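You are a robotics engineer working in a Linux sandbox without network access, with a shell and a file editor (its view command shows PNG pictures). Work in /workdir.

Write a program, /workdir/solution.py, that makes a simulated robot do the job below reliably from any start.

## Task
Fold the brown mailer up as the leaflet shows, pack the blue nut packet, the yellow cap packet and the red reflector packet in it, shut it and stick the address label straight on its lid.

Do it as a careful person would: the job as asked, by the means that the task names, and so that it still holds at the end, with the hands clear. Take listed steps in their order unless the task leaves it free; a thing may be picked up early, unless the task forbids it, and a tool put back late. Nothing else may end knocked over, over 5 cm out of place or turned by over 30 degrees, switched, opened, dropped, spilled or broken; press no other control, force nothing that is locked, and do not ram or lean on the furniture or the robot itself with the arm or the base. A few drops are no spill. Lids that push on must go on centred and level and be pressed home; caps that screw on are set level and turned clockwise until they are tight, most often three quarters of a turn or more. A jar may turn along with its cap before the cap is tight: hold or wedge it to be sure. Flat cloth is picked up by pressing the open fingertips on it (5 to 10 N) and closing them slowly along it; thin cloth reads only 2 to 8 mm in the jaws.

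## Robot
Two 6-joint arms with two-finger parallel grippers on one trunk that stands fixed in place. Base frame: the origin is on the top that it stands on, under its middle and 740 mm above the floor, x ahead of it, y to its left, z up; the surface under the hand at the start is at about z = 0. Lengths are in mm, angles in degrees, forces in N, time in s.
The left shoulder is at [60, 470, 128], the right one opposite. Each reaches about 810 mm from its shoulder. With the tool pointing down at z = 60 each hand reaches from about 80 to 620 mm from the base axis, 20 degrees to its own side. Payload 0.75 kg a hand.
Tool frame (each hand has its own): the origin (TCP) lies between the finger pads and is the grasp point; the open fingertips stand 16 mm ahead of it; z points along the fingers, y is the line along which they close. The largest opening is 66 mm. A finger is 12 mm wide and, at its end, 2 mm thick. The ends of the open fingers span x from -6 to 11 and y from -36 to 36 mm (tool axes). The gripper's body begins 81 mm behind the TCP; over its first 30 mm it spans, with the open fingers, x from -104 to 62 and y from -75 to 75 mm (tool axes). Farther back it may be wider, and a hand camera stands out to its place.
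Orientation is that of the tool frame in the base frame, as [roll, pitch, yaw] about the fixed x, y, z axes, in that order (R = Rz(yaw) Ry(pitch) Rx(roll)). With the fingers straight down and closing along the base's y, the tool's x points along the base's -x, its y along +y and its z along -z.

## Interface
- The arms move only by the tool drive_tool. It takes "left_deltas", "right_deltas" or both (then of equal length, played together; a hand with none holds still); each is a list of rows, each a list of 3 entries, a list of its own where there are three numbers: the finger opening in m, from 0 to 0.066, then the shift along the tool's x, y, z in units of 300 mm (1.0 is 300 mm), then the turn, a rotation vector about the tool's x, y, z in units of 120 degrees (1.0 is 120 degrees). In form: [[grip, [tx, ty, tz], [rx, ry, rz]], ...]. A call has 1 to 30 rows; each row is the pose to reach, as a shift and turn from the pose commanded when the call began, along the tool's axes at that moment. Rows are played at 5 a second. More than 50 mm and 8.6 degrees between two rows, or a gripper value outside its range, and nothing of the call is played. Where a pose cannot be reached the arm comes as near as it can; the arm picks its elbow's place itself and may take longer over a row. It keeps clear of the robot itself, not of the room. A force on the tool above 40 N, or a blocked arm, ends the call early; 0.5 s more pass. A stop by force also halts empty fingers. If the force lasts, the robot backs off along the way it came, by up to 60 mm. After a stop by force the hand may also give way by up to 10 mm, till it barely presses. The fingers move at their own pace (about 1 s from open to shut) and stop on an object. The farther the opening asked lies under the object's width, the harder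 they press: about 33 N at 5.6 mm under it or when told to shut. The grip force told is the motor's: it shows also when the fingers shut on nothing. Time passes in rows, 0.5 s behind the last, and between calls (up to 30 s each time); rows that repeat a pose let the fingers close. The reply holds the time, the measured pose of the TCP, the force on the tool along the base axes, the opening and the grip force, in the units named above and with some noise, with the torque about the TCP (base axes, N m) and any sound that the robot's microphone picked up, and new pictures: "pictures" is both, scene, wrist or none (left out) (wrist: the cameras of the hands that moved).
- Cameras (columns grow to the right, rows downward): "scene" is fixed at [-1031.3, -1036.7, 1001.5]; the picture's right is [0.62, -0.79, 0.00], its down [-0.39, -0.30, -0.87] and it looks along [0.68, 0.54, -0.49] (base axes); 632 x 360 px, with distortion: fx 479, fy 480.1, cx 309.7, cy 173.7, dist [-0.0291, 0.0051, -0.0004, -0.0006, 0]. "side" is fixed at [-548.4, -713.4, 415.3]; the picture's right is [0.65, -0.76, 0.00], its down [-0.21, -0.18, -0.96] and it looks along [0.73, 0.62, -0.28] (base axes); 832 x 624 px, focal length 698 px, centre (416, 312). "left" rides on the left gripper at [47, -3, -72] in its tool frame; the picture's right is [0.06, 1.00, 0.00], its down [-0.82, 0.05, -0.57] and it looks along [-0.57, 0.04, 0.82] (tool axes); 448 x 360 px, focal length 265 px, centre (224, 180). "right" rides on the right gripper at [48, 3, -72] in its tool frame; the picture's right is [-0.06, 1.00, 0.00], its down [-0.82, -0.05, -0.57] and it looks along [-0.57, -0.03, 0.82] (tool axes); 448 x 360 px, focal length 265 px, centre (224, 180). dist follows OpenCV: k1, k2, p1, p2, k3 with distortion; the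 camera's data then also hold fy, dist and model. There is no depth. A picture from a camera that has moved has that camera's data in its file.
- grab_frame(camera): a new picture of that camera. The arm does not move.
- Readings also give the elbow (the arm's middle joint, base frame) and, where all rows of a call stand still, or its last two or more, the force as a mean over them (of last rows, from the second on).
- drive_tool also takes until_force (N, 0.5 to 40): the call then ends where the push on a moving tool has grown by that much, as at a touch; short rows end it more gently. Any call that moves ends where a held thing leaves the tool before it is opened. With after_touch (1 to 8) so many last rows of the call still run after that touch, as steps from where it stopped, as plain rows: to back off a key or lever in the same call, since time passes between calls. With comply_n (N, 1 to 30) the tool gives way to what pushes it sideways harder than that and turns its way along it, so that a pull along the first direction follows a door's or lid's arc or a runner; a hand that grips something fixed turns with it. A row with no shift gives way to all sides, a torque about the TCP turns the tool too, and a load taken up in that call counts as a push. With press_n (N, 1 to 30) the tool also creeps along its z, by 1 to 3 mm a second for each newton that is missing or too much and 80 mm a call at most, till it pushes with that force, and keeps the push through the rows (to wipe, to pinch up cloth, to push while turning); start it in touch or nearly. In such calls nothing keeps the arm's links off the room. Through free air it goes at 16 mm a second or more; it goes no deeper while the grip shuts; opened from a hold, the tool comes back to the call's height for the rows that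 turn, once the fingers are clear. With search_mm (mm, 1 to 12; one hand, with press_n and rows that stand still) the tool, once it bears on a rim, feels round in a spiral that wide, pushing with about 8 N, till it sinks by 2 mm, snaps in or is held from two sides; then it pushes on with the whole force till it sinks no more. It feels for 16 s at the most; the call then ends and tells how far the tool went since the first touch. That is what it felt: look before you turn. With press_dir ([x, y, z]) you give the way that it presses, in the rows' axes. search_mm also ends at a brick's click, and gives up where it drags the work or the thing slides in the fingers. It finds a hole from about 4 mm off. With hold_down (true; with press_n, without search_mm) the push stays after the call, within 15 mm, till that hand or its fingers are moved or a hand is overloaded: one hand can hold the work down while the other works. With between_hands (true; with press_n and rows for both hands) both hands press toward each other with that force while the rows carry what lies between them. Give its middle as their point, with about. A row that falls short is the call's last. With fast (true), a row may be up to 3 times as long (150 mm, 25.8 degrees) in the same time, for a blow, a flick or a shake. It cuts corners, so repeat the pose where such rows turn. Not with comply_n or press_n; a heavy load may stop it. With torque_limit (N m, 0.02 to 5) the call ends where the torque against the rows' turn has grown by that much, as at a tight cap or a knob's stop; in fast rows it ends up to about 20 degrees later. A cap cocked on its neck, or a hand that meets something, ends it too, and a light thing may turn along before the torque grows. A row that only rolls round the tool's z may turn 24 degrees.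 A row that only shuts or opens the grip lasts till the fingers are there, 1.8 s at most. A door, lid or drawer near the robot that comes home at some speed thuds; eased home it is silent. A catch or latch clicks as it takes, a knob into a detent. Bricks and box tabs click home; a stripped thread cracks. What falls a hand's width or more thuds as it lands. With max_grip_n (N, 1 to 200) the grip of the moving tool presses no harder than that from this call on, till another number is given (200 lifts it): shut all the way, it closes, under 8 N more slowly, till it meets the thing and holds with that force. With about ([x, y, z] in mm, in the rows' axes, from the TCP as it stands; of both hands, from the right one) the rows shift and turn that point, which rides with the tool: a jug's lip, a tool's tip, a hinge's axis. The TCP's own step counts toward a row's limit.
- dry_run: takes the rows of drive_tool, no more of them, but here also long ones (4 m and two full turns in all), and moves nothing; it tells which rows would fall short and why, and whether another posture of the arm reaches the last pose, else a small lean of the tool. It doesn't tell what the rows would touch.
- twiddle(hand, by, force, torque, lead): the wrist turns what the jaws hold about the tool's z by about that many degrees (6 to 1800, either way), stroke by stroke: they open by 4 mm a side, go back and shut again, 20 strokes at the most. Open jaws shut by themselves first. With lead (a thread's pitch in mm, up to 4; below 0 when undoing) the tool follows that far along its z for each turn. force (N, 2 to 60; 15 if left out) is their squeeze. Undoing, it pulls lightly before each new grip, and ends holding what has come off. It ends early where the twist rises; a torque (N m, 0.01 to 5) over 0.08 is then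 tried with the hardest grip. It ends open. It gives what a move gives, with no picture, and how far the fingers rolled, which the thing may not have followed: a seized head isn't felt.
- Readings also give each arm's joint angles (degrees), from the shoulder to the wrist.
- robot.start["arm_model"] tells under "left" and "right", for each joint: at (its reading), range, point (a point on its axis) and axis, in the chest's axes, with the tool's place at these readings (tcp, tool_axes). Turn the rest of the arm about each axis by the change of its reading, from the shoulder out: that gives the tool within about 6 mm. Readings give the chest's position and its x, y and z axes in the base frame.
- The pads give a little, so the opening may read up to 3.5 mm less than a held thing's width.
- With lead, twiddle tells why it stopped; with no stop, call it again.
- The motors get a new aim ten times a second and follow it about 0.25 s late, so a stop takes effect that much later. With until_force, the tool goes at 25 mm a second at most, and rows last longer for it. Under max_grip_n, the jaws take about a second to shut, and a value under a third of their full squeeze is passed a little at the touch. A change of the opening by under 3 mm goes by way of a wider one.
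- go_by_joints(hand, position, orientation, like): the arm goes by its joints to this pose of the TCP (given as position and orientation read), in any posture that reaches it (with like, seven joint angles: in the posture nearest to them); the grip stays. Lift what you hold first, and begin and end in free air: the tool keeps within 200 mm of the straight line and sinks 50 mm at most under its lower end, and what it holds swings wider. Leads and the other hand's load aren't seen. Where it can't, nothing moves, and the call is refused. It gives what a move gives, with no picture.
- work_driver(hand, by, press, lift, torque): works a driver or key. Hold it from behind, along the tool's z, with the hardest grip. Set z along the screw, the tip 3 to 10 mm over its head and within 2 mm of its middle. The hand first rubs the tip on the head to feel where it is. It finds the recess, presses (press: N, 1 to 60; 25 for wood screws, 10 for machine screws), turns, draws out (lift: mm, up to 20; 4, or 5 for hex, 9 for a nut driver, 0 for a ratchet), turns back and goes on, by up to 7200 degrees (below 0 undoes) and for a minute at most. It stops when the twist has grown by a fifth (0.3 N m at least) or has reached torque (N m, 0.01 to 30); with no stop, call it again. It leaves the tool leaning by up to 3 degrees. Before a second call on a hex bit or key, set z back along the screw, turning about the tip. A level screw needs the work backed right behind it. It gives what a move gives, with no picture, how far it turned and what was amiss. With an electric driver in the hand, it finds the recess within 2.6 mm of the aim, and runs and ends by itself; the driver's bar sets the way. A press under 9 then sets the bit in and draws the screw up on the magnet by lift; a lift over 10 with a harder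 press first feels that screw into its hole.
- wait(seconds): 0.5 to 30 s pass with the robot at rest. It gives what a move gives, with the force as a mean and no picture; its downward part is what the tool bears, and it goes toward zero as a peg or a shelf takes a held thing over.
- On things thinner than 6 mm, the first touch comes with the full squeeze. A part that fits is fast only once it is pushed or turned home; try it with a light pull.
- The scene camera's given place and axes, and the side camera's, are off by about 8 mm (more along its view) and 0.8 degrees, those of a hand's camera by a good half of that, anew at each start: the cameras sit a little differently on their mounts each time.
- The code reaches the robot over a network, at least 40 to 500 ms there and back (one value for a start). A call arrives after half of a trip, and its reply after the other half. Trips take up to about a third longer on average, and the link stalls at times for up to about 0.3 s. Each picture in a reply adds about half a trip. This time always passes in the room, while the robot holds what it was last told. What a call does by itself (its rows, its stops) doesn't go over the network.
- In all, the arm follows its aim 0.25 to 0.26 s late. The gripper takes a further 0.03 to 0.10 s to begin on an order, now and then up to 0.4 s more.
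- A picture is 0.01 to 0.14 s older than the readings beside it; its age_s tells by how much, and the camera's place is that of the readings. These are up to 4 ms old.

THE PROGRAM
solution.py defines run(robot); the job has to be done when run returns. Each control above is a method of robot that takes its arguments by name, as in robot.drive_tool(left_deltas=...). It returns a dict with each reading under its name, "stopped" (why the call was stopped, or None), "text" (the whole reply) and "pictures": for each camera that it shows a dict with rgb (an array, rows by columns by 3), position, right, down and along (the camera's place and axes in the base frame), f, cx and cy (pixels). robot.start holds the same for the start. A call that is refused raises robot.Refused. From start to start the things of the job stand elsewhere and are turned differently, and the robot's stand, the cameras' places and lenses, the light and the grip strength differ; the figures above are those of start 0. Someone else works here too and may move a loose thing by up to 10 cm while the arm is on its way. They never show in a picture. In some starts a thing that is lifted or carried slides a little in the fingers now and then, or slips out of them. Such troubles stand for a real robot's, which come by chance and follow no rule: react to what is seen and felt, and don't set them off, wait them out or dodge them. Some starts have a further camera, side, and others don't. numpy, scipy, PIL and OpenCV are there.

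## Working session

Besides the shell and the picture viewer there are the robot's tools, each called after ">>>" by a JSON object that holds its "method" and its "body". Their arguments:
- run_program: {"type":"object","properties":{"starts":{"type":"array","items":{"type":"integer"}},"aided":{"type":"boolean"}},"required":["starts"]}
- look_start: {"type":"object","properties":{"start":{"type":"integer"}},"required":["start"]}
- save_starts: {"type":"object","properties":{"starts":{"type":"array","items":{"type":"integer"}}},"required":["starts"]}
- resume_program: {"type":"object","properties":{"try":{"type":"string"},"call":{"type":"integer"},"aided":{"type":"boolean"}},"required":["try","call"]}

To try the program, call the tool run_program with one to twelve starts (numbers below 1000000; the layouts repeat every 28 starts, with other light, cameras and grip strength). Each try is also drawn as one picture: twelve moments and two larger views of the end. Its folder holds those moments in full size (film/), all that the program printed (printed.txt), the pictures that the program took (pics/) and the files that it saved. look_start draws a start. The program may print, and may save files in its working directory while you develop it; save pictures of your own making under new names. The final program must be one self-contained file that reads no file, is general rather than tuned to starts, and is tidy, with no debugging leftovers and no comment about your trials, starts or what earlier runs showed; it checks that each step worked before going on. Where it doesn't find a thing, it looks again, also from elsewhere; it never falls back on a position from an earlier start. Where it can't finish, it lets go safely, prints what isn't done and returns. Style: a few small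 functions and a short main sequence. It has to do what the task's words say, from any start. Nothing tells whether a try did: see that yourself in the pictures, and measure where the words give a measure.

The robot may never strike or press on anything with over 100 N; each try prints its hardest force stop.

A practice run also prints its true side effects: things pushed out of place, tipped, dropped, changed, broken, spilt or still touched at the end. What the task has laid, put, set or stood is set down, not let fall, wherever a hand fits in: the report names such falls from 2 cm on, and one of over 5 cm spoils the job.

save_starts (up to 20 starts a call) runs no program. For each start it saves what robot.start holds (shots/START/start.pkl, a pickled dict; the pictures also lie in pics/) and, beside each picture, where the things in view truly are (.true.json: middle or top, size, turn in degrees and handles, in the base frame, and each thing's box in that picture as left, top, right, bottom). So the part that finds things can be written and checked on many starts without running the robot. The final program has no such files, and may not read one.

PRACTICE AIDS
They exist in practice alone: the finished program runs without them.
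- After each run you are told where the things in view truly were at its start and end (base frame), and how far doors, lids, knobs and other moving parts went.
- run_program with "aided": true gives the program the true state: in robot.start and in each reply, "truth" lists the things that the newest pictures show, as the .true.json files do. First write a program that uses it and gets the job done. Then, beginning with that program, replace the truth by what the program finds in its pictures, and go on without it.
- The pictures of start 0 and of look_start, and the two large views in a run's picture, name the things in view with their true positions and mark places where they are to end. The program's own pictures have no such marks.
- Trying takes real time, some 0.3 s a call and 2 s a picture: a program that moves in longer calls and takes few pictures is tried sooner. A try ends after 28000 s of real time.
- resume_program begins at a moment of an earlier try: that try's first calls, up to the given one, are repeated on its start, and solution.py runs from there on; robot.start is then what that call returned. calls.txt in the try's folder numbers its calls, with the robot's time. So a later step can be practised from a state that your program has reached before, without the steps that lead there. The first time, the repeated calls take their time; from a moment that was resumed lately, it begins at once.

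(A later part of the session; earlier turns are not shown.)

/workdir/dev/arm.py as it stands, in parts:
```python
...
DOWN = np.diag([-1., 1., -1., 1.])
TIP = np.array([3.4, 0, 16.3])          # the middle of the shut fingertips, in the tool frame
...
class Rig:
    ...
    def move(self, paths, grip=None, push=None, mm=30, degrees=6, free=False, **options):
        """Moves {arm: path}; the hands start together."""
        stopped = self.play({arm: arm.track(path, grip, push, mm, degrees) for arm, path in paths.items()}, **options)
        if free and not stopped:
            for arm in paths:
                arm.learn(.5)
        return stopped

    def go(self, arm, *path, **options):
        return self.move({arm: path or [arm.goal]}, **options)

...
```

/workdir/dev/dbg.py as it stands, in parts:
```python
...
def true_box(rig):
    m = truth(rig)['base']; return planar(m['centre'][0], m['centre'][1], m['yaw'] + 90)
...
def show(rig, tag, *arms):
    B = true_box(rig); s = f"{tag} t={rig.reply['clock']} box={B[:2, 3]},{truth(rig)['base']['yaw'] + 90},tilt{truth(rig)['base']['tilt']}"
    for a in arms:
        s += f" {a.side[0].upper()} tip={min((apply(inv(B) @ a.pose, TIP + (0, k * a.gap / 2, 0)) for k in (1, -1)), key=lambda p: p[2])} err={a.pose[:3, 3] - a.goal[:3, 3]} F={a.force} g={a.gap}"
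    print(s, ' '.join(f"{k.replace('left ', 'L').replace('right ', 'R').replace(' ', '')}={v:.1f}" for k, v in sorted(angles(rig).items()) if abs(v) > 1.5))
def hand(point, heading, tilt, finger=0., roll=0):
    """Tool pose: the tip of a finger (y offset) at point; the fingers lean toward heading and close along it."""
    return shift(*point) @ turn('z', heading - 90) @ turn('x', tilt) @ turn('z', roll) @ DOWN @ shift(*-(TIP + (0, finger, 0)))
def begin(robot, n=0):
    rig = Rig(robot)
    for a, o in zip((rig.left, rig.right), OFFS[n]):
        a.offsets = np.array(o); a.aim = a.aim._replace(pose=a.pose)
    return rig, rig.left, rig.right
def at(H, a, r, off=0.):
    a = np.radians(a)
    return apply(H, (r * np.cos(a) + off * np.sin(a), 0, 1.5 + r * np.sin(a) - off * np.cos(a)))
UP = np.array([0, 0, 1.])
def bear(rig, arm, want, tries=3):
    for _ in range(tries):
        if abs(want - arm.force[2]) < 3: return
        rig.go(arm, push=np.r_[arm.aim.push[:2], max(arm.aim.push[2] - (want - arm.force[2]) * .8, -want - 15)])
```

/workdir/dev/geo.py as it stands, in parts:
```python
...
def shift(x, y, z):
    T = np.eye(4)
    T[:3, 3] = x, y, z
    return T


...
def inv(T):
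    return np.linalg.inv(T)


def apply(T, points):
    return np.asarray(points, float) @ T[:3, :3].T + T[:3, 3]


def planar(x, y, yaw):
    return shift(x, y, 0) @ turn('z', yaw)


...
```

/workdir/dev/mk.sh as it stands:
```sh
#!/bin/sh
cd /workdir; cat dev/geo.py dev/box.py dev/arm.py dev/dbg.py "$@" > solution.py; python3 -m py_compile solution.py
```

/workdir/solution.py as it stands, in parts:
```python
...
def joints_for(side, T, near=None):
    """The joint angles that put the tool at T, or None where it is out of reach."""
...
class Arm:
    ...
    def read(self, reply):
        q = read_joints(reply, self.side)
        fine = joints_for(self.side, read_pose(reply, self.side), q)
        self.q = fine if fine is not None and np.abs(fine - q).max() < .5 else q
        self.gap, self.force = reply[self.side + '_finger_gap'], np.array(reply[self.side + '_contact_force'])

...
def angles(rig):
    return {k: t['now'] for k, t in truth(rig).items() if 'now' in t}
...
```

>>> {"method": "run_program", "body": {"starts": [0], "aided": true}}

```text
start 0: the program ran to its end; ended at 198 s after 51 calls; force stops 1, the hardest at 46 N; side effects: spares box lid is still touched; picture: runs/019_start0/film.png
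truly, at the start (base frame, mm): brown mailer middle [102.0, 191.0, 2.0], turned -83.0 degrees; blue nut packet middle [17.0, -185.0, 20.0], turned 3.0 degrees; brown mailer inside top [106.0, 192.0, 3.0], turned -83.0 degrees; yellow cap packet middle [28.0, -265.0, 20.0], turned 7.0 degrees; red reflector packet middle [120.0, -217.0, 20.0], turned -83.0 degrees; address label middle [217.0, -209.0, 87.0], turned -85.0 degrees; brown mailer right lid wing middle [284.0, 103.0, 2.0], turned to 0.0 degrees (shut 90.0, open 0.0); brown mailer right back ear middle [200.0, 82.0, 2.0], turned to 0.0 degrees (shut 90.0, open 0.0); brown mailer right inner wall middle [124.0, -1.0, 2.0], turned to 0.0 degrees (shut 90.0, open 0.0); label feeder middle [260.0, -206.0, 49.0], turned -85.0 degrees; brown mailer right wall top middle [120.0, 31.0, 2.0], turned to 0.0 degrees (shut 90.0, open 0.0); brown mailer right outer wall middle [116.0, 64.0, 2.0], turned to -0.0 degrees (shut 90.0, open 0.0); brown mailer lid middle [271.0, 211.0, 2.0], turned to -0.0 degrees (shut 90.0, open 0.0); mailer leaflet middle [520.0, 153.0, 133.0], turned -94.0 degrees; brown mailer back wall middle [187.0, 201.0, 2.0], turned to -0.0 degrees (shut 90.0, open 0.0); brown mailer tuck flap middle [351.0, 220.0, 2.0], turned to -0.0 degrees (shut 90.0, open 0.0)
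truly, at the end (base frame, mm): brown mailer middle [117.0, 177.0, 2.0], turned -88.0 degrees; blue nut packet middle [17.0, -185.0, 20.0], turned 3.0 degrees; brown mailer inside top [121.0, 177.0, 3.0], turned -88.0 degrees; yellow cap packet middle [28.0, -265.0, 20.0], turned 7.0 degrees; red reflector packet middle [120.0, -217.0, 20.0], turned -83.0 degrees; address label middle [217.0, -209.0, 87.0], turned -85.0 degrees; brown mailer lid middle [287.0, 183.0, 2.0], turned to 0.0 degrees (shut 90.0, open 0.0); brown mailer left lid wing middle [284.0, 286.0, 16.0], turned to 42.2 degrees (shut 90.0, open 0.0); brown mailer right lid wing middle [292.0, 75.0, 2.0], turned to 0.2 degrees (shut 90.0, open 0.0); brown mailer back wall middle [203.0, 180.0, 2.0], turned to -0.0 degrees (shut 90.0, open 0.0); brown mailer tuck flap middle [368.0, 186.0, 2.0], turned to 0.5 degrees (shut 90.0, open 0.0); brown mailer left back ear middle [197.0, 300.0, 2.0], turned to 0.3 degrees (shut 90.0, open 0.0); brown mailer right back ear middle [206.0, 60.0, 2.0], turned to 0.1 degrees (shut 90.0, open 0.0); brown mailer left outer wall middle [112.0, 305.0, 2.0], turned to -0.0 degrees (shut 90.0, open 0.0); brown mailer left wall top middle [110.0, 337.0, 2.0], turned to 0.0 degrees (shut 90.0, open 0.0); brown mailer right outer wall middle [122.0, 49.0, 2.0], turned to -0.0 degrees (shut 90.0, open 0.0)
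truly, parts that move: brown mailer right lid wing turns from 90 (shut) to 0 (open) degrees: 0 at the start, 0 to 0.3 on the way, 0.2 at the end; brown mailer right back ear turns from 90 (shut) to 0 (open) degrees: 0 at the start, 0 to 0.2 on the way, 0.1 at the end; brown mailer right inner wall turns from 90 (shut) to 0 (open) degrees: 0 at the start, 0 to 0 on the way, 0 at the end; brown mailer right wall top turns from 90 (shut) to 0 (open) degrees: 0 at the start, 0 to 0 on the way, 0 at the end; brown mailer right outer wall turns from 90 (shut) to 0 (open) degrees: -0 at the start, -0 to -0 on the way, -0 at the end; brown mailer lid turns from 90 (shut) to 0 (open) degrees: -0 at the start, -0 to -0 on the way, 0 at the end; brown mailer back wall turns from 90 (shut) to 0 (open) degrees: -0 at the start, -0.1 to -0 on the way, -0 at the end; brown mailer tuck flap turns from 90 (shut) to 0 (open) degrees: -0 at the start, -0 to 0.5 on the way, 0.5 at the end
err=[1.8 0.7 1.2] F=[-2.4  2.5 -1. ] g=66.0 Lwing=82.5
rel t=83.8 box=[101. 189.],6.0,tilt0 L tip=[182.6 133.    7.8] err=[ 1.5 -0.6  1. ] F=[0.5 0.  1.7] g=66.0 Lwing=40.9
wait t=88.7 box=[101. 189.],6.0,tilt0 Lwing=40.9
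closing t=94.2 box=[101. 189.],6.0,tilt0 L tip=[180.7  87.6   3.3] err=[-0.6 -1.   0.4] F=[-6.9  4.6 12.1] g=49.2 Lwing=32.9
   tips [-4.5  1.   3.3 44.7  0.4  3.4] 0.0 -8.0 0.31
closing t=95.7 box=[101. 189.],6.0,tilt0 L tip=[180.9 131.2   3.4] err=[-0.3 -0.8  0.4] F=[-7.2  3.9 11.1] g=43.9 Lwing=32.9
   tips [-4.7  0.7  3.4 39.2  0.1  3.4] 0.0 -8.0 0.29
closing t=97.2 box=[101. 189.],6.0,tilt0 L tip=[181.8  87.5   3.6] err=[ 0.2 -0.4  0.6] F=[-4.3  3.8  9.1] g=38.4 Lwing=36.0
   tips [-4.6 -0.1  3.6 33.8 -0.5  3.6] 2.2 -8.0 0.26
stopped in row 3 (left hand): the held thing left the tool; the commanded pose is now the measured one
closing t=98.5 box=[101. 189.],6.0,tilt0 L tip=[182.7 118.4   3.5] err=[0. 0. 0.] F=[0.2 1.3 4.4] g=31.7 Lwing=47.8
   tips [-5.4 -1.2  3.6 26.3 -1.5  3.5] 0.1 0.0 0.14
closing t=100.0 box=[101. 190.],6.0,tilt0 L tip=[182.3 112.3   4.5] err=[ 1.1 -0.6  1.6] F=[-1.4  2.2 -1.4] g=25.9 Lwing=56.6
   tips [-4.7 -1.1  4.6 21.2 -1.1  4.5] 0.6 0.0 0.11
closing t=101.5 box=[102. 190.],6.0,tilt0 L tip=[182.3 105.9   6.1] err=[ 1.9 -1.   3.2] F=[-2.7  2.1 -0.4] g=20.2 Lwing=65.2
   tips [-5.5 -2.   6.2 14.7 -2.   6.1] 0.6 0.0 0.12
open t=106.7 box=[102. 190.],6.0,tilt0 L tip=[181.5 131.2  10.1] err=[ 1.6 -0.9  3.4] F=[-2.5  0.7  0.3] g=65.5 Lwing=40.9
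fold110 t=111.8 box=[101. 177.],4.0,tilt0 L tip=[182.1  98.   46.1] err=[2.1 0.5 4.8] F=[-1.6  5.4 -0.1] g=65.8 Lwing=78.4
rel t=114.5 box=[102. 177.],4.0,tilt0 L tip=[178.1 145.8  24.4] err=[ 1.5 -1.2  3.8] F=[0.4 0.1 2.8] g=65.5 Lwing=42.5
wait t=119.3 box=[102. 177.],4.0,tilt0 Lwing=42.4
fold130 t=124.4 box=[111. 176.],3.0,tilt0 L tip=[180.6  95.9  44.5] err=[11.5  7.7 10.3] F=[-3.6 16.8 13.2] g=65.5 Lwing=42.4
rel t=127.2 box=[107. 176.],3.0,tilt0 L tip=[170.1 141.7  35.4] err=[ 0.6 -1.   3.1] F=[ 2.3 -1.5 -0.6] g=65.5 Lwing=42.3
wait t=132.1 box=[107. 176.],3.0,tilt0 Lwing=42.3
fold150 t=137.3 box=[117. 177.],2.0,tilt0 L tip=[165.4  79.4  28.6] err=[ 2.8 -1.9  4.7] F=[-1.5  2.6  0.5] g=65.5 Lwing=42.3
rel t=139.9 box=[117. 177.],2.0,tilt0 L tip=[159.3 131.6  42.5] err=[ 1.3 -1.3  2.3] F=[ 2.3 -1.3 -0.3] g=65.5 Lwing=42.3
wait t=144.8 box=[117. 177.],2.0,tilt0 Lwing=42.3
wait t=171.9 box=[117. 177.],2.0,tilt0 Lwing=42.2
wait t=197.8 box=[117. 177.],2.0,tilt0 Lwing=42.2
```

```bash
cd /workdir; cat runs/019_start0/printed.txt | cut -c1-300 | head -24
```

```text
roll-10 t=18.6 box=[101. 191.],7.0,tilt0 L tip=[182.5  82.7   3.5] err=[-0.4 -0.8  1.2] F=[-3.7  2.7 24.1] g=52.6 Lwing=13.1
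roll-20 t=20.6 box=[101. 191.],7.0,tilt0 L tip=[182.4  82.4   3.9] err=[-0.6 -1.1  1.4] F=[-2.5  2.9 25.2] g=52.1 Lwing=23.7
roll-33 t=22.9 box=[101. 191.],7.0,tilt0 L tip=[182.3  82.6   4.2] err=[-0.5 -1.3  1.1] F=[-3.5  5.3 28.9] g=50.9 Lwing=37.4
hold t=31.4 box=[101. 191.],7.0,tilt0 Lwing=36.6
hold t=37.3 box=[101. 191.],7.0,tilt0 Lwing=36.6
hold t=43.1 box=[102. 191.],7.0,tilt0 Lwing=36.6
stopped in row 2 (left hand): the force on the tool passed its limit at 46 N (the readings are from after the stop); the commanded pose is now the measured one
rel t=44.3 box=[102. 191.],7.0,tilt0 L tip=[181.9  87.3   6.9] err=[0. 0. 0.] F=[-1.1  0.2  0.3] g=53.3 Lwing=17.0
hold t=55.1 box=[102. 191.],6.0,tilt0 R tip=[139.2 -52.3   6.4] err=[1.1 0.4 0.7] F=[ 4.3  8.7 21.2] g=66.0 Lwing=17.0
fold50 t=59.5 box=[101. 190.],6.0,tilt0 L tip=[182.5 120.3  31.3] err=[ 1.4  0.8 -1.1] F=[-1.2  1.8 -2. ] g=66.0 Lwing=44.7
rel t=61.3 box=[101. 190.],6.0,tilt0 L tip=[182.3 130.8   8.5] err=[ 1.3 -1.8  1.7] F=[-0.4  0.2  1.4] g=66.0 Lwing=21.1
wait t=66.2 box=[101. 190.],6.0,tilt0 Lwing=21.1
fold70 t=69.7 box=[101. 190.],6.0,tilt0 L tip=[183.  107.7  40.9] err=[1.5 0.6 0.7] F=[-3.   2.9 -0.8] g=66.0 Lwing=64.0
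rel t=71.9 box=[101. 190.],6.0,tilt0 L tip=[182.4 131.6   7.7] err=[ 1.5 -0.9  0.9] F=[-0.1 -0.3  1.7] g=66.0 Lwing=30.7
wait t=76.8 box=[101. 190.],6.0,tilt0 Lwing=30.7
fold90 t=81.1 box=[101. 189.],6.0,tilt0 L tip=[183.5  94.5  44.7] err=[1.8 0.7 1.2] F=[-2.4  2.5 -1. ] g=66.0 Lwing=82.5
rel t=83.8 box=[101. 189.],6.0,tilt0 L tip=[182.6 133.    7.8] err=[ 1.5 -0.6  1. ] F=[0.5 0.  1.7] g=66.0 Lwing=40.9
wait t=88.7 box=[101. 189.],6.0,tilt0 Lwing=40.9
closing t=94.2 box=[101. 189.],6.0,tilt0 L tip=[180.7  87.6   3.3] err=[-0.6 -1.   0.4] F=[-6.9  4.6 12.1] g=49.2 Lwing=32.9
   tips [-4.5  1.   3.3 44.7  0.4  3.4] 0.0 -8.0 0.31
closing t=95.7 box=[101. 189.],6.0,tilt0 L tip=[180.9 131.2   3.4] err=[-0.3 -0.8  0.4] F=[-7.2  3.9 11.1] g=43.9 Lwing=32.9
   tips [-4.7  0.7  3.4 39.2  0.1  3.4] 0.0 -8.0 0.29
closing t=97.2 box=[101. 189.],6.0,tilt0 L tip=[181.8  87.5   3.6] err=[ 0.2 -0.4  0.6] F=[-4.3  3.8  9.1] g=38.4 Lwing=36.0
   tips [-4.6 -0.1  3.6 33.8 -0.5  3.6] 2.2 -8.0 0.26
```

```bash
cd /workdir
cat > dev/e8.py <<'E'
def run(robot):
    rig, L, R = begin(robot)
    def tips(): print('   tips', apply(inv(H) @ L.pose, [TIP + (0, s * k * L.gap / 2, 0) for k in (1, -1)]).ravel(), rig.reply[L.side + '_gripper_force'], round(L.aim.push[2]), (H[:3, :3].T @ rig.reply['left_torque'])[1].round(2))
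    def span(tilt, g, x=-3.5, z=2.5): return H @ hand((x, 0, z), 180, tilt, finger=s * g / 2, roll=90 - 90 * s)
    def rear(a, r, off, tilt): return H @ hand(at(np.eye(4), a, r, off), 180, tilt, finger=-s * 33, roll=90 - 90 * s)
    rig.go(L, shift(200, 250, 220) @ DOWN)
    crease, length, s = (-56.5, 45, 180), 59, 1
    for squeeze in (17, 22):
        B = true_box(rig); H = B @ planar(*crease); g = length + 3
        rig.go(L, shift(0, 0, 60) @ L.goal, span(1.6, 66, z=80), span(1.6, 66, z=20), free=True, grip=66)
        rig.go(L, span(1.6, 66, z=8), mm=12, free=True, pictures='wrist')
        L.bearing = 31 * s
        rig.go(L, span(1.6, 66), (span(1.6, 66), -18 * UP), mm=3); bear(rig, L, 28); show(rig, 'press', L); tips()
        rig.go(L, *[span(1.6, g)] * 6, grip=45, max_grip_n=squeeze); show(rig, 'close', L); tips(); bear(rig, L, 28)
        for a in (-3, -8, -13, -18, -24, -33):
            rig.go(L, span(a, g), degrees=2); show(rig, f'roll{a}', L); tips()
            if L.gap < length - 4: break
            bear(rig, L, 28)
        ok = L.gap >= length - 4
        rig.go(L, (span(a * .5, g), -10 * UP), degrees=3)
        rig.go(L, (span(a * .5, 66, z=9), 0 * UP), *[span(a * .5, 66, z=9)] * 2, grip=66, max_grip_n=200); show(rig, 'rel', L)
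        L.bearing = 0
        if ok: break
    if not ok: return
    B = true_box(rig); H = B @ planar(*crease)
    hold = lambda z: B @ hand((30, -60, z), 90, 30, roll=90)
    rig.move({L: [span(0, 66, z=50), rear(10, 72, 3, 35)], R: [shift(300, -150, 250) @ DOWN, hold(60), hold(20)]}, free=True)
    rig.go(R, hold(6), (hold(6), (0, 0, -20)), mm=4); show(rig, 'hold', R)
    last = 10
    tilt = lambda b: np.interp(b, (40, 100), (35, 0))
    rig.go(L, rear(10, 48, 3, 35), mm=6)
    for top in (90, 120, 150, 165, 175):
        rig.go(L, *[rear(b, 48 if b < 130 else 40, 2, tilt(b)) for b in range(last, top + 1, 5)], mm=8); show(rig, f'fold{top}', L)
        last = top // 3
        rig.go(L, *[rear(b, 48, 2, tilt(b)) for b in range(top, last - 1, -10)], mm=10); show(rig, f'rel', L)
E
dev/mk.sh dev/e8.py
```

```text
(no output)
```

>>> {"method": "run_program", "body": {"starts": [0], "aided": true}}

```text
start 0: the program ran to its end; ended at 50 s after 28 calls; force stops 0; side effects: none; picture: runs/020_start0/film.png
truly, at the start (base frame, mm): brown mailer middle [102.0, 191.0, 2.0], turned -83.0 degrees; blue nut packet middle [17.0, -185.0, 20.0], turned 3.0 degrees; brown mailer inside top [106.0, 192.0, 3.0], turned -83.0 degrees; yellow cap packet middle [28.0, -265.0, 20.0], turned 7.0 degrees; red reflector packet middle [120.0, -217.0, 20.0], turned -83.0 degrees; address label middle [217.0, -209.0, 87.0], turned -85.0 degrees; brown mailer right lid wing middle [284.0, 103.0, 2.0], turned to 0.0 degrees (shut 90.0, open 0.0); brown mailer right back ear middle [200.0, 82.0, 2.0], turned to 0.0 degrees (shut 90.0, open 0.0); brown mailer right inner wall middle [124.0, -1.0, 2.0], turned to 0.0 degrees (shut 90.0, open 0.0); label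 feeder middle [260.0, -206.0, 49.0], turned -85.0 degrees; brown mailer right wall top middle [120.0, 31.0, 2.0], turned to 0.0 degrees (shut 90.0, open 0.0); brown mailer right outer wall middle [116.0, 64.0, 2.0], turned to -0.0 degrees (shut 90.0, open 0.0); brown mailer lid middle [271.0, 211.0, 2.0], turned to -0.0 degrees (shut 90.0, open 0.0); mailer leaflet middle [520.0, 153.0, 133.0], turned -94.0 degrees; brown mailer back wall middle [187.0, 201.0, 2.0], turned to -0.0 degrees (shut 90.0, open 0.0); brown mailer tuck flap middle [351.0, 220.0, 2.0], turned to -0.0 degrees (shut 90.0, open 0.0)
truly, at the end (base frame, mm): brown mailer middle [96.0, 193.0, 2.0], turned -83.0 degrees; blue nut packet middle [17.0, -185.0, 20.0], turned 3.0 degrees; brown mailer inside top [100.0, 193.0, 3.0], turned -83.0 degrees; yellow cap packet middle [28.0, -265.0, 20.0], turned 7.0 degrees; red reflector packet middle [120.0, -217.0, 20.0], turned -83.0 degrees; address label middle [217.0, -209.0, 87.0], turned -85.0 degrees; brown mailer front wall middle [11.0, 182.0, 2.0], turned to 0.1 degrees (shut 90.0, open 0.0); brown mailer left front ear middle [-2.0, 301.0, 2.0], turned to 0.6 degrees (shut 90.0, open 0.0); brown mailer left outer wall middle [81.0, 320.0, 2.0], turned to 0.5 degrees (shut 90.0, open 0.0); brown mailer left wall top middle [77.0, 352.0, 2.0], turned to -0.0 degrees (shut 90.0, open 0.0); brown mailer right front ear middle [26.0, 64.0, 2.0], turned to 0.2 degrees (shut 90.0, open 0.0); brown mailer left inner wall middle [73.0, 384.0, 2.0], turned to -0.0 degrees (shut 90.0, open 0.0); brown mailer back wall middle [182.0, 203.0, 2.0], turned to -0.1 degrees (shut 90.0, open 0.0); brown mailer left back ear middle [166.0, 322.0, 2.0],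 turned to 0.1 degrees (shut 90.0, open 0.0); brown mailer right outer wall middle [111.0, 66.0, 2.0], turned to 0.1 degrees (shut 90.0, open 0.0); brown mailer right wall top middle [115.0, 33.0, 2.0], turned to -0.0 degrees (shut 90.0, open 0.0)
truly, parts that move: brown mailer right lid wing turns from 90 (shut) to 0 (open) degrees: 0 at the start, 0 to 0 on the way, 0 at the end; brown mailer right back ear turns from 90 (shut) to 0 (open) degrees: 0 at the start, 0 to 0 on the way, 0 at the end; brown mailer right inner wall turns from 90 (shut) to 0 (open) degrees: 0 at the start, 0 to 0 on the way, 0 at the end; brown mailer right wall top turns from 90 (shut) to 0 (open) degrees: 0 at the start, 0 to 0 on the way, -0 at the end; brown mailer right outer wall turns from 90 (shut) to 0 (open) degrees: -0 at the start, -0 to 0.2 on the way, 0.1 at the end; brown mailer lid turns from 90 (shut) to 0 (open) degrees: -0 at the start, -0 to -0 on the way, -0 at the end; brown mailer back wall turns from 90 (shut) to 0 (open) degrees: -0 at the start, -0.1 to -0 on the way, -0.1 at the end; brown mailer tuck flap turns from 90 (shut) to 0 (open) degrees: -0 at the start, -0 to -0 on the way, -0 at the end
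press t=14.6 box=[102. 191.],7.0,tilt0 L tip=[-119.    46.3   -0.1] err=[-0.1  1.2 -0.8] F=[ 1.4 -2.5 28.7] g=66.0 
   tips [-3.5 -1.   1.7 62.5 -1.3 -0.1] 0.1 -34 1.02
close t=16.7 box=[102. 191.],7.0,tilt0 L tip=[-115.4   46.1   -0.1] err=[-0.3  1.  -0.8] F=[ 0.4 -2.5 28.2] g=62.4 
   tips [-3.5 -0.9  1.6 58.9 -1.1 -0.1] 15.6 -34 0.88
roll-3 t=18.7 box=[101. 191.],7.0,tilt0 L tip=[-53.5  46.3   1.7] err=[ 6.5  2.3 -1.4] F=[ 7.2 -3.  19.3] g=45.4 
   tips [-2.  -1.4  1.7 43.3 -1.5  3.8] 2.2 -34 0.55
rel t=22.9 box=[ 97. 192.],7.0,tilt0 L tip=[-47.5  43.    9.7] err=[ 0.8 -0.3  0.5] F=[ 0.6 -0.2 -2.5] g=65.5 
press t=31.8 box=[ 97. 192.],7.0,tilt0 L tip=[-119.8   45.8   -0.1] err=[-0.9  0.7 -0.9] F=[ 1.5 -0.6 28.5] g=65.8 
   tips [-2.5 -0.9  1.5 63.3 -0.8 -0.1] 0.0 -30 1.02
close t=33.8 box=[ 97. 192.],7.0,tilt0 L tip=[-114.7   45.7    0.3] err=[-0.3  0.5 -0.7] F=[ 0.5 -1.2 31.8] g=60.7 
   tips [-2.5 -0.7  1.6 58.2 -0.7  0.3] 19.9 -30 1.05
roll-3 t=39.9 box=[ 99. 192.],7.0,tilt0 L tip=[-59.   46.5   1.5] err=[-1.1  1.2 -1. ] F=[-2.4 -3.8 21.7] g=55.9 front=3.7
   tips [ 0.6 -1.3  1.5 56.4 -1.3  4.7] 19.6 -34 0.7
roll-8 t=42.6 box=[ 99. 192.],7.0,tilt0 L tip=[-58.9  46.4   2. ] err=[-1.   1.1 -0.8] F=[-1.  -7.4 19.6] g=55.9 front=8.6
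   tips [ 0.4 -1.1  2.  55.7 -1.2 10. ] 19.7 -40 0.67
roll-13 t=45.1 box=[ 97. 192.],7.0,tilt0 L tip=[-58.1  46.7   1.8] err=[ 3.   2.1 -2.9] F=[ 1.9 -5.4 17.1] g=44.4 
   tips [ 1.6 -1.7  1.8 45.  -2.  11.3] 0.0 -43 0.42
rel t=49.7 box=[ 96. 193.],7.0,tilt0 L tip=[-53.   44.4   9.4] err=[-0.6  0.1  0.4] F=[ 0.1 -0.7 -2. ] g=65.5
```

```bash
cd /workdir; cat > dev/e8.py <<'E'
def run(robot):
    rig, L, R = begin(robot)
    def tips(): return apply(inv(H) @ L.pose, [TIP + (0, s * k * L.gap / 2, 0) for k in (1, -1)])
    def span(tilt, g, x=-3.5, z=2.5): return H @ hand((x, 0, z), 180, tilt, finger=s * g / 2, roll=90 - 90 * s)
    rig.go(L, shift(200, 250, 220) @ DOWN, pictures='wrist')
    name, crease, length, s = 'front', (-56.5, -25, 180), 59, -1
    for tilt, squeeze, down, step in ((2.4, 8, 22, 3), (2.4, 12, 22, 3), (1.6, 10, 22, 3), (3., 10, 28, 3), (2.4, 10, 22, 30), (2.4, 6, 22, 3)):
        B = true_box(rig); H = B @ planar(*crease); g = length + 3
        rig.go(L, shift(0, 0, 40) @ L.goal, span(tilt, 66, z=50), span(tilt, 66, z=20), free=True, grip=66)
        rig.go(L, span(tilt, 66, z=8), mm=12, free=True, pictures='none' if name in angles(rig) else 'wrist')
        L.bearing = 25 * s
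        rig.go(L, span(tilt, 66), (span(tilt, 66), -16 * UP), mm=3); bear(rig, L, down)
        rig.go(L, *[span(tilt, g)] * 6, grip=45, max_grip_n=squeeze)
        print((tilt, squeeze, down, step), 'closed', tips()[:, [0, 2]].ravel(), L.force[2], (H[:3, :3].T @ rig.reply['left_torque'])[1].round(2))
        bear(rig, L, down); log = []
        for a in range(0 if step < 10 else -30, -31, -step):
            rig.go(L, span(a, g), degrees=2)
            p = apply(inv(true_box(rig) @ planar(*crease)) @ H, tips()[1]); now = angles(rig)[name]
            log.append(f"{now:.1f}/{np.radians(np.degrees(np.arctan2(p[2] - 1.5, p[0])) - now) * length:+.1f}/{rig.reply['left_gripper_force']:.0f}/{L.force[2]:.0f}")
            if L.gap < length - 4: break
            bear(rig, L, down, 1)
        print('   ', ' '.join(log))
        ok = L.gap >= length - 4
        rig.go(L, (span(a * .5, g), -10 * UP), degrees=3)
        rig.go(L, (span(a * .5, 66, z=9), 0 * UP), *[span(a * .5, 66, z=9)] * 2, grip=66, max_grip_n=200)
        L.bearing = 0
        if ok: show(rig, 'ok'); break
E
dev/mk.sh dev/e8.py; python3 - <<'E'
src=open('/workdir/solution.py').read(); exec(src)
B=planar(102,191,7)
for s in (1,-1):
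    print(s,[joints_for('left',B@planar(-56.5,-25,180)@hand((-3,0,2),180,t,finger=s*33,roll=90-90*s)) for t in (2,-30)])
E
```

```text
1 [array([-98.5,   7.7, 124.3,   2.6,  48.6, -17.2]), array([-76.8,   7.8, 127.1, -37.3,  55.1,  30.7])]
-1 [array([-98.9,   6.7, 125.7,   2.6,  48.2, 162.4]), array([ -76.7,    6.8,  128.5,  -37.5,   54.8, -148.9])]
```

```bash
cd /workdir; sed -i "s/(-56.5, -25, 180), 59, -1/(-56.5, 45, 180), 59, 1/" dev/e8.py; dev/mk.sh dev/e8.py
```

```text
(no output)
```

>>> {"method": "run_program", "body": {"starts": [0], "aided": true}}

```text
start 0: the program ran to its end; ended at 39 s after 24 calls; force stops 0; side effects: none; picture: runs/021_start0/film.png
truly, at the start (base frame, mm): brown mailer middle [102.0, 191.0, 2.0], turned -83.0 degrees; blue nut packet middle [17.0, -185.0, 20.0], turned 3.0 degrees; brown mailer inside top [106.0, 192.0, 3.0], turned -83.0 degrees; yellow cap packet middle [28.0, -265.0, 20.0], turned 7.0 degrees; red reflector packet middle [120.0, -217.0, 20.0], turned -83.0 degrees; address label middle [217.0, -209.0, 87.0], turned -85.0 degrees; brown mailer right lid wing middle [284.0, 103.0, 2.0], turned to 0.0 degrees (shut 90.0, open 0.0); brown mailer right back ear middle [200.0, 82.0, 2.0], turned to 0.0 degrees (shut 90.0, open 0.0); brown mailer right inner wall middle [124.0, -1.0, 2.0], turned to 0.0 degrees (shut 90.0, open 0.0); label feeder middle [260.0, -206.0, 49.0], turned -85.0 degrees; brown mailer right wall top middle [120.0, 31.0, 2.0], turned to 0.0 degrees (shut 90.0, open 0.0); brown mailer right outer wall middle [116.0, 64.0, 2.0], turned to -0.0 degrees (shut 90.0, open 0.0); brown mailer lid middle [271.0, 211.0, 2.0], turned to -0.0 degrees (shut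 90.0, open 0.0); mailer leaflet middle [520.0, 153.0, 133.0], turned -94.0 degrees; brown mailer back wall middle [187.0, 201.0, 2.0], turned to -0.0 degrees (shut 90.0, open 0.0); brown mailer tuck flap middle [351.0, 220.0, 2.0], turned to -0.0 degrees (shut 90.0, open 0.0)
truly, at the end (base frame, mm): brown mailer middle [103.0, 191.0, 2.0], turned -83.0 degrees; blue nut packet middle [17.0, -185.0, 20.0], turned 3.0 degrees; brown mailer inside top [107.0, 192.0, 3.0], turned -83.0 degrees; yellow cap packet middle [28.0, -265.0, 20.0], turned 7.0 degrees; red reflector packet middle [120.0, -217.0, 20.0], turned -83.0 degrees; address label middle [217.0, -209.0, 87.0], turned -85.0 degrees; brown mailer front wall middle [19.0, 182.0, 9.0], turned to 14.3 degrees (shut 90.0, open 0.0); brown mailer left front ear middle [6.0, 301.0, 8.0], turned to 0.0 degrees (shut 90.0, open 0.0); brown mailer left outer wall middle [89.0, 318.0, 2.0], turned to 0.0 degrees (shut 90.0, open 0.0); brown mailer left wall top middle [85.0, 351.0, 2.0], turned to -0.0 degrees (shut 90.0, open 0.0); brown mailer left inner wall middle [81.0, 383.0, 2.0], turned to -0.0 degrees (shut 90.0, open 0.0); brown mailer back wall middle [189.0, 201.0, 2.0], turned to -0.0 degrees (shut 90.0, open 0.0); brown mailer left back ear middle [174.0, 320.0, 2.0], turned to 0.0 degrees (shut 90.0, open 0.0); brown mailer right outer wall middle [118.0, 64.0, 2.0], turned to 0.0 degrees (shut 90.0, open 0.0); brown mailer right wall top middle [122.0, 32.0, 2.0], turned to -0.0 degrees (shut 90.0, open 0.0); brown mailer right back ear middle [201.0, 82.0, 2.0], turned to -0.0 degrees (shut 90.0, open 0.0)
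truly, parts that move: brown mailer right lid wing turns from 90 (shut) to 0 (open) degrees: 0 at the start, 0 to 0 on the way, 0 at the end; brown mailer right back ear turns from 90 (shut) to 0 (open) degrees: 0 at the start, 0 to 0 on the way, -0 at the end; brown mailer right inner wall turns from 90 (shut) to 0 (open) degrees: 0 at the start, 0 to 0 on the way, 0 at the end; brown mailer right wall top turns from 90 (shut) to 0 (open) degrees: 0 at the start, 0 to 0 on the way, -0 at the end; brown mailer right outer wall turns from 90 (shut) to 0 (open) degrees: -0 at the start, -0 to -0 on the way, 0 at the end; brown mailer lid turns from 90 (shut) to 0 (open) degrees: -0 at the start, -0 to -0 on the way, -0 at the end; brown mailer back wall turns from 90 (shut) to 0 (open) degrees: -0 at the start, -0 to -0 on the way, -0 at the end; brown mailer tuck flap turns from 90 (shut) to 0 (open) degrees: -0 at the start, -0 to -0 on the way, -0 at the end
(2.4, 8, 22, 3) closed [-3.3  1.6 59.  -0.6] 17.5 0.55
    2.9/-2.7/6/15 6.1/-2.6/5/22 9.2/-2.7/5/24 12.6/-2.6/10/24 15.6/-2.6/9/23 18.6/-2.3/8/18 21.9/-2.4/8/24 25.0/-2.5/7/29 28.0/-2.3/7/20 31.4/-2.4/6/21 34.4/-2.4/5/21
ok t=38.4 box=[103. 191.],7.0,tilt0 front=14.3
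```

```bash
cd /workdir
cat > dev/e8.py <<'E'
def run(robot):
    rig, L, R = begin(robot)
    def span(tilt, g, x=-3.5, z=2.5): return H @ hand((x, 0, z), 180, tilt, finger=s * g / 2, roll=90 - 90 * s)
    def rear(a, r, off, tilt): return H @ hand(at(np.eye(4), a, r, off), 180, tilt, finger=-s * 33, roll=90 - 90 * s)
    rig.go(L, shift(200, 250, 220) @ DOWN)
    crease, length, s, tilt = (-56.5, 45, 180), 59, 1, 2.6
    B = true_box(rig); H = B @ planar(*crease); g = length + 3
    rig.go(L, span(tilt, 66, z=50), span(tilt, 66, z=20), free=True, grip=66)
    rig.go(L, span(tilt, 66, z=8), mm=12, free=True, pictures='wrist')
    L.bearing = 20 * s
    rig.go(L, span(tilt, 66), (span(tilt, 66), -16 * UP), mm=3); bear(rig, L, 22)
    rig.go(L, *[span(tilt, g)] * 6, grip=45, max_grip_n=8); bear(rig, L, 22)
    for a in (-10, -22, -35):
        rig.go(L, span(a, g), degrees=2); show(rig, f'roll{a}', L); bear(rig, L, 22, 1)
    ok = L.gap >= length - 4
    rig.go(L, (span(a * .5, g), -10 * UP), degrees=3)
    rig.go(L, (span(a * .5, 66, z=9), 0 * UP), *[span(a * .5, 66, z=9)] * 2, grip=66, max_grip_n=200); show(rig, 'rel', L)
    L.bearing = 0
    if not ok: return
    B = true_box(rig); H = B @ planar(*crease)
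    hold = lambda z: B @ hand((20, -75, z), 90, 30, roll=90)
    rig.move({L: [span(0, 66, z=50), rear(10, 72, 3, 35)], R: [shift(300, -150, 250) @ DOWN, hold(60), hold(20)]}, free=True)
    rig.go(R, hold(6), (hold(6), (0, 0, -20)), mm=4); show(rig, 'hold', R)
    last = 10
    tilt = lambda b: np.interp(b, (40, 100), (35, 0))
    rig.go(L, rear(10, 48, 3, 35), mm=6)
    for top in (90, 120, 150, 165, 175, 180):
        rig.go(L, *[rear(b, 48 if b < 130 else 40, 2, tilt(b)) for b in range(last, top + 1, 5)], mm=8); show(rig, f'fold{top}', L)
        last = top // 3
        rig.go(L, *[rear(b, 48, 2, tilt(b)) for b in range(top, last - 1, -10)], mm=10); show(rig, f'rel', L)
E
dev/mk.sh dev/e8.py
```

```text
(no output)
```

>>> {"method": "run_program", "body": {"starts": [0], "aided": true}}

```text
start 0: the program ran to its end; ended at 95 s after 29 calls; force stops 1, the hardest at 40 N; side effects: spares box front is still touched; picture: runs/022_start0/film.png
truly, at the start (base frame, mm): brown mailer middle [102.0, 191.0, 2.0], turned -83.0 degrees; blue nut packet middle [17.0, -185.0, 20.0], turned 3.0 degrees; brown mailer inside top [106.0, 192.0, 3.0], turned -83.0 degrees; yellow cap packet middle [28.0, -265.0, 20.0], turned 7.0 degrees; red reflector packet middle [120.0, -217.0, 20.0], turned -83.0 degrees; address label middle [217.0, -209.0, 87.0], turned -85.0 degrees; brown mailer right lid wing middle [284.0, 103.0, 2.0], turned to 0.0 degrees (shut 90.0, open 0.0); brown mailer right back ear middle [200.0, 82.0, 2.0], turned to 0.0 degrees (shut 90.0, open 0.0); brown mailer right inner wall middle [124.0, -1.0, 2.0], turned to 0.0 degrees (shut 90.0, open 0.0); label feeder middle [260.0, -206.0, 49.0], turned -85.0 degrees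; brown mailer right wall top middle [120.0, 31.0, 2.0], turned to 0.0 degrees (shut 90.0, open 0.0); brown mailer right outer wall middle [116.0, 64.0, 2.0], turned to -0.0 degrees (shut 90.0, open 0.0); brown mailer lid middle [271.0, 211.0, 2.0], turned to -0.0 degrees (shut 90.0, open 0.0); mailer leaflet middle [520.0, 153.0, 133.0], turned -94.0 degrees; brown mailer back wall middle [187.0, 201.0, 2.0], turned to -0.0 degrees (shut 90.0, open 0.0); brown mailer tuck flap middle [351.0, 220.0, 2.0], turned to -0.0 degrees (shut 90.0, open 0.0)
truly, at the end (base frame, mm): brown mailer middle [129.0, 203.0, 2.0], turned -98.0 degrees; blue nut packet middle [17.0, -185.0, 20.0], turned 3.0 degrees; brown mailer inside top [133.0, 203.0, 3.0], turned -98.0 degrees; yellow cap packet middle [28.0, -265.0, 20.0], turned 7.0 degrees; red reflector packet middle [120.0, -217.0, 20.0], turned -83.0 degrees; address label middle [217.0, -209.0, 87.0], turned -85.0 degrees; brown mailer right outer wall middle [112.0, 77.0, 2.0], turned to 0.0 degrees (shut 90.0, open 0.0); brown mailer front wall middle [49.0, 215.0, 17.0], turned to 32.1 degrees (shut 90.0, open 0.0); brown mailer right front ear middle [33.0, 96.0, 16.0], turned to -1.1 degrees (shut 90.0, open 0.0); brown mailer left front ear middle [67.0, 333.0, 16.0], turned to 0.0 degrees (shut 90.0, open 0.0); brown mailer right wall top middle [107.0, 44.0, 2.0], turned to -0.0 degrees (shut 90.0, open 0.0); brown mailer right back ear middle [197.0, 73.0, 2.0], turned to 1.3 degrees (shut 90.0, open 0.0); brown mailer left outer wall middle [147.0, 330.0, 2.0], turned to 0.0 degrees (shut 90.0, open 0.0); brown mailer right inner wall middle [102.0, 12.0, 2.0], turned to -0.0 degrees (shut 90.0, open 0.0);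 brown mailer back wall middle [215.0, 191.0, 2.0], turned to -0.0 degrees (shut 90.0, open 0.0); brown mailer left wall top middle [152.0, 363.0, 2.0], turned to -0.0 degrees (shut 90.0, open 0.0)
truly, parts that move: brown mailer right lid wing turns from 90 (shut) to 0 (open) degrees: 0 at the start, 0 to 1.4 on the way, 1.3 at the end; brown mailer right back ear turns from 90 (shut) to 0 (open) degrees: 0 at the start, 0 to 1.5 on the way, 1.3 at the end; brown mailer right inner wall turns from 90 (shut) to 0 (open) degrees: 0 at the start, 0 to 0 on the way, -0 at the end; brown mailer right wall top turns from 90 (shut) to 0 (open) degrees: 0 at the start, 0 to 0 on the way, -0 at the end; brown mailer right outer wall turns from 90 (shut) to 0 (open) degrees: -0 at the start, -0 to 1.4 on the way, 0 at the end; brown mailer lid turns from 90 (shut) to 0 (open) degrees: -0 at the start, -0 to -0 on the way, -0 at the end; brown mailer back wall turns from 90 (shut) to 0 (open) degrees: -0 at the start, -0 to 0.2 on the way, -0 at the end; brown mailer tuck flap turns from 90 (shut) to 0 (open) degrees: -0 at the start, -0 to -0 on the way, -0 at the end
roll-10 t=15.6 box=[102. 191.],7.0,tilt0 L tip=[-53.2  45.4   2. ] err=[-0.3  0.4 -0.7] F=[-0.9 -4.4 10.2] g=61.9 front=13.4
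roll-22 t=19.3 box=[102. 191.],7.0,tilt0 L tip=[-53.2  45.4   2.3] err=[-0.1  0.5 -0.5] F=[-2.3 -0.8 26.2] g=61.2 front=26.2
roll-35 t=22.7 box=[102. 191.],7.0,tilt0 L tip=[-52.9  45.3   2.8] err=[ 0.4  0.4 -0.4] F=[-3.4  0.7 22.5] g=60.2 front=39.7 Rfrontear=-3.2
rel t=27.1 box=[104. 191.],7.0,tilt0 L tip=[-53.6  44.2   8.8] err=[ 1.4 -0.8 -0.3] F=[ 0.7 -1.  -2.1] g=66.0 front=16.7
hold t=37.8 box=[104. 191.],6.0,tilt0 R tip=[-11.6 -76.5   5.1] err=[ 0.1 -1.1 -0.6] F=[ 0.7  4.9 19.5] g=66.0 front=16.7
fold90 t=43.8 box=[107. 192.],5.0,tilt1 L tip=[-66.9  45.1  47.7] err=[-3.9  2.  -1.9] F=[-4.4 -1.  -1.9] g=66.0 front=80.6
rel t=46.9 box=[107. 192.],5.0,tilt0 L tip=[-104.1   40.2   24.7] err=[-0.3 -0.5  0.9] F=[1.7 1.7 0.2] g=66.0 front=39.9
fold120 t=51.6 box=[112. 194.],2.0,tilt0 L tip=[ 6.4 39.4 46.3] err=[-13.4  -2.6   2.6] F=[-10.8   0.    7.1] g=66.0 front=89.4
rel t=55.3 box=[112. 194.],2.0,tilt0 L tip=[-106.7   33.4   31.4] err=[-0.2 -0.3  0.4] F=[ 0.8  2.3 -0.3] g=66.0 front=46.6
fold150 t=61.0 box=[126. 198.],-4.0,tilt0 L tip=[-1.5 34.2 26.7] err=[-15.   -4.1   3.8] F=[-13.1   1.6   8.7] g=66.0 front=79.0
rel t=65.1 box=[132. 199.],-6.0,tilt0 L tip=[-122.6   12.9   38. ] err=[1.2 0.  1. ] F=[ 1.3  3.1 -0.4] g=66.0 front=46.8
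fold165 t=71.1 box=[134. 199.],-7.0,tilt0 L tip=[-4.7 32.8 16.6] err=[-13.1  -4.3   2.9] F=[-12.2   1.5   8.9] g=66.0 front=40.2
rel t=75.2 box=[135. 199.],-7.0,tilt0 L tip=[-122.8   10.5   40.6] err=[ 1.  -0.6  0.9] F=[ 1.5  2.  -1.4] g=66.0 front=40.2
fold175 t=81.2 box=[136. 199.],-7.0,tilt0 L tip=[-70.1  25.9  10.5] err=[-12.5  -4.7   3.6] F=[-14.    2.2  11.4] g=66.0 front=26.7
rel t=85.2 box=[137. 199.],-7.0,tilt0 L tip=[-118.1   11.5   44.7] err=[ 0.8 -1.2  0.4] F=[ 0.4  2.1 -0.4] g=66.0 front=36.0
fold180 t=91.3 box=[137. 199.],-8.0,tilt0 L tip=[-6.1 33.3  8.1] err=[-12.6  -4.4   3.3] F=[-12.8   0.8   9.7] g=66.0 front=18.7
stopped in row 15 (left hand): the force on the tool passed its limit at 40 N (the readings are from after the stop) (hand on the other arm); the commanded pose is now the measured one
rel t=95.0 box=[129. 203.],-8.0,tilt0 L tip=[-92.6  43.6  27.6] err=[0. 0. 0.] F=[ 0.1 -0.5  0.6] g=66.0 front=32.1
```

```bash
cd /workdir; python3 - <<'E'
s=open('dev/e8.py').read()
s=s.replace("B = true_box(rig); H = B @ planar(*crease)\n    hold = lambda z: B @ hand((20, -75, z), 90, 30, roll=90)","B = true_box(rig); H = B @ planar(-56.5, 75, 180)\n    hold = lambda z: B @ hand((35, -85, z), 90, 35, roll=0)")
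s=s.replace("rig.go(R, hold(6), (hold(6), (0, 0, -20)), mm=4)","rig.go(R, *[hold(20)] * 4, hold(4), (hold(4), (0, 0, -20)), mm=4, grip=0)")
s=s.replace("mm=10); show(rig, f'rel', L)\n","mm=10); show(rig, f'rel', L)\n        if top == 165: rig.go(L, pictures='both')\n")
open('dev/e8.py','w').write(s)
E
dev/mk.sh dev/e8.py; python3 - <<'E'
src=open('/workdir/solution.py').read(); exec(src)
B=planar(102,191,7); T=B @ hand((35, -85, 4), 90, 35, roll=0); print(joints_for('right',T), T[:3,0])
E
```

```text
[77.  34.1 88.5 26.1 26.4 49.7] [-1.  -0.1  0. ]
```

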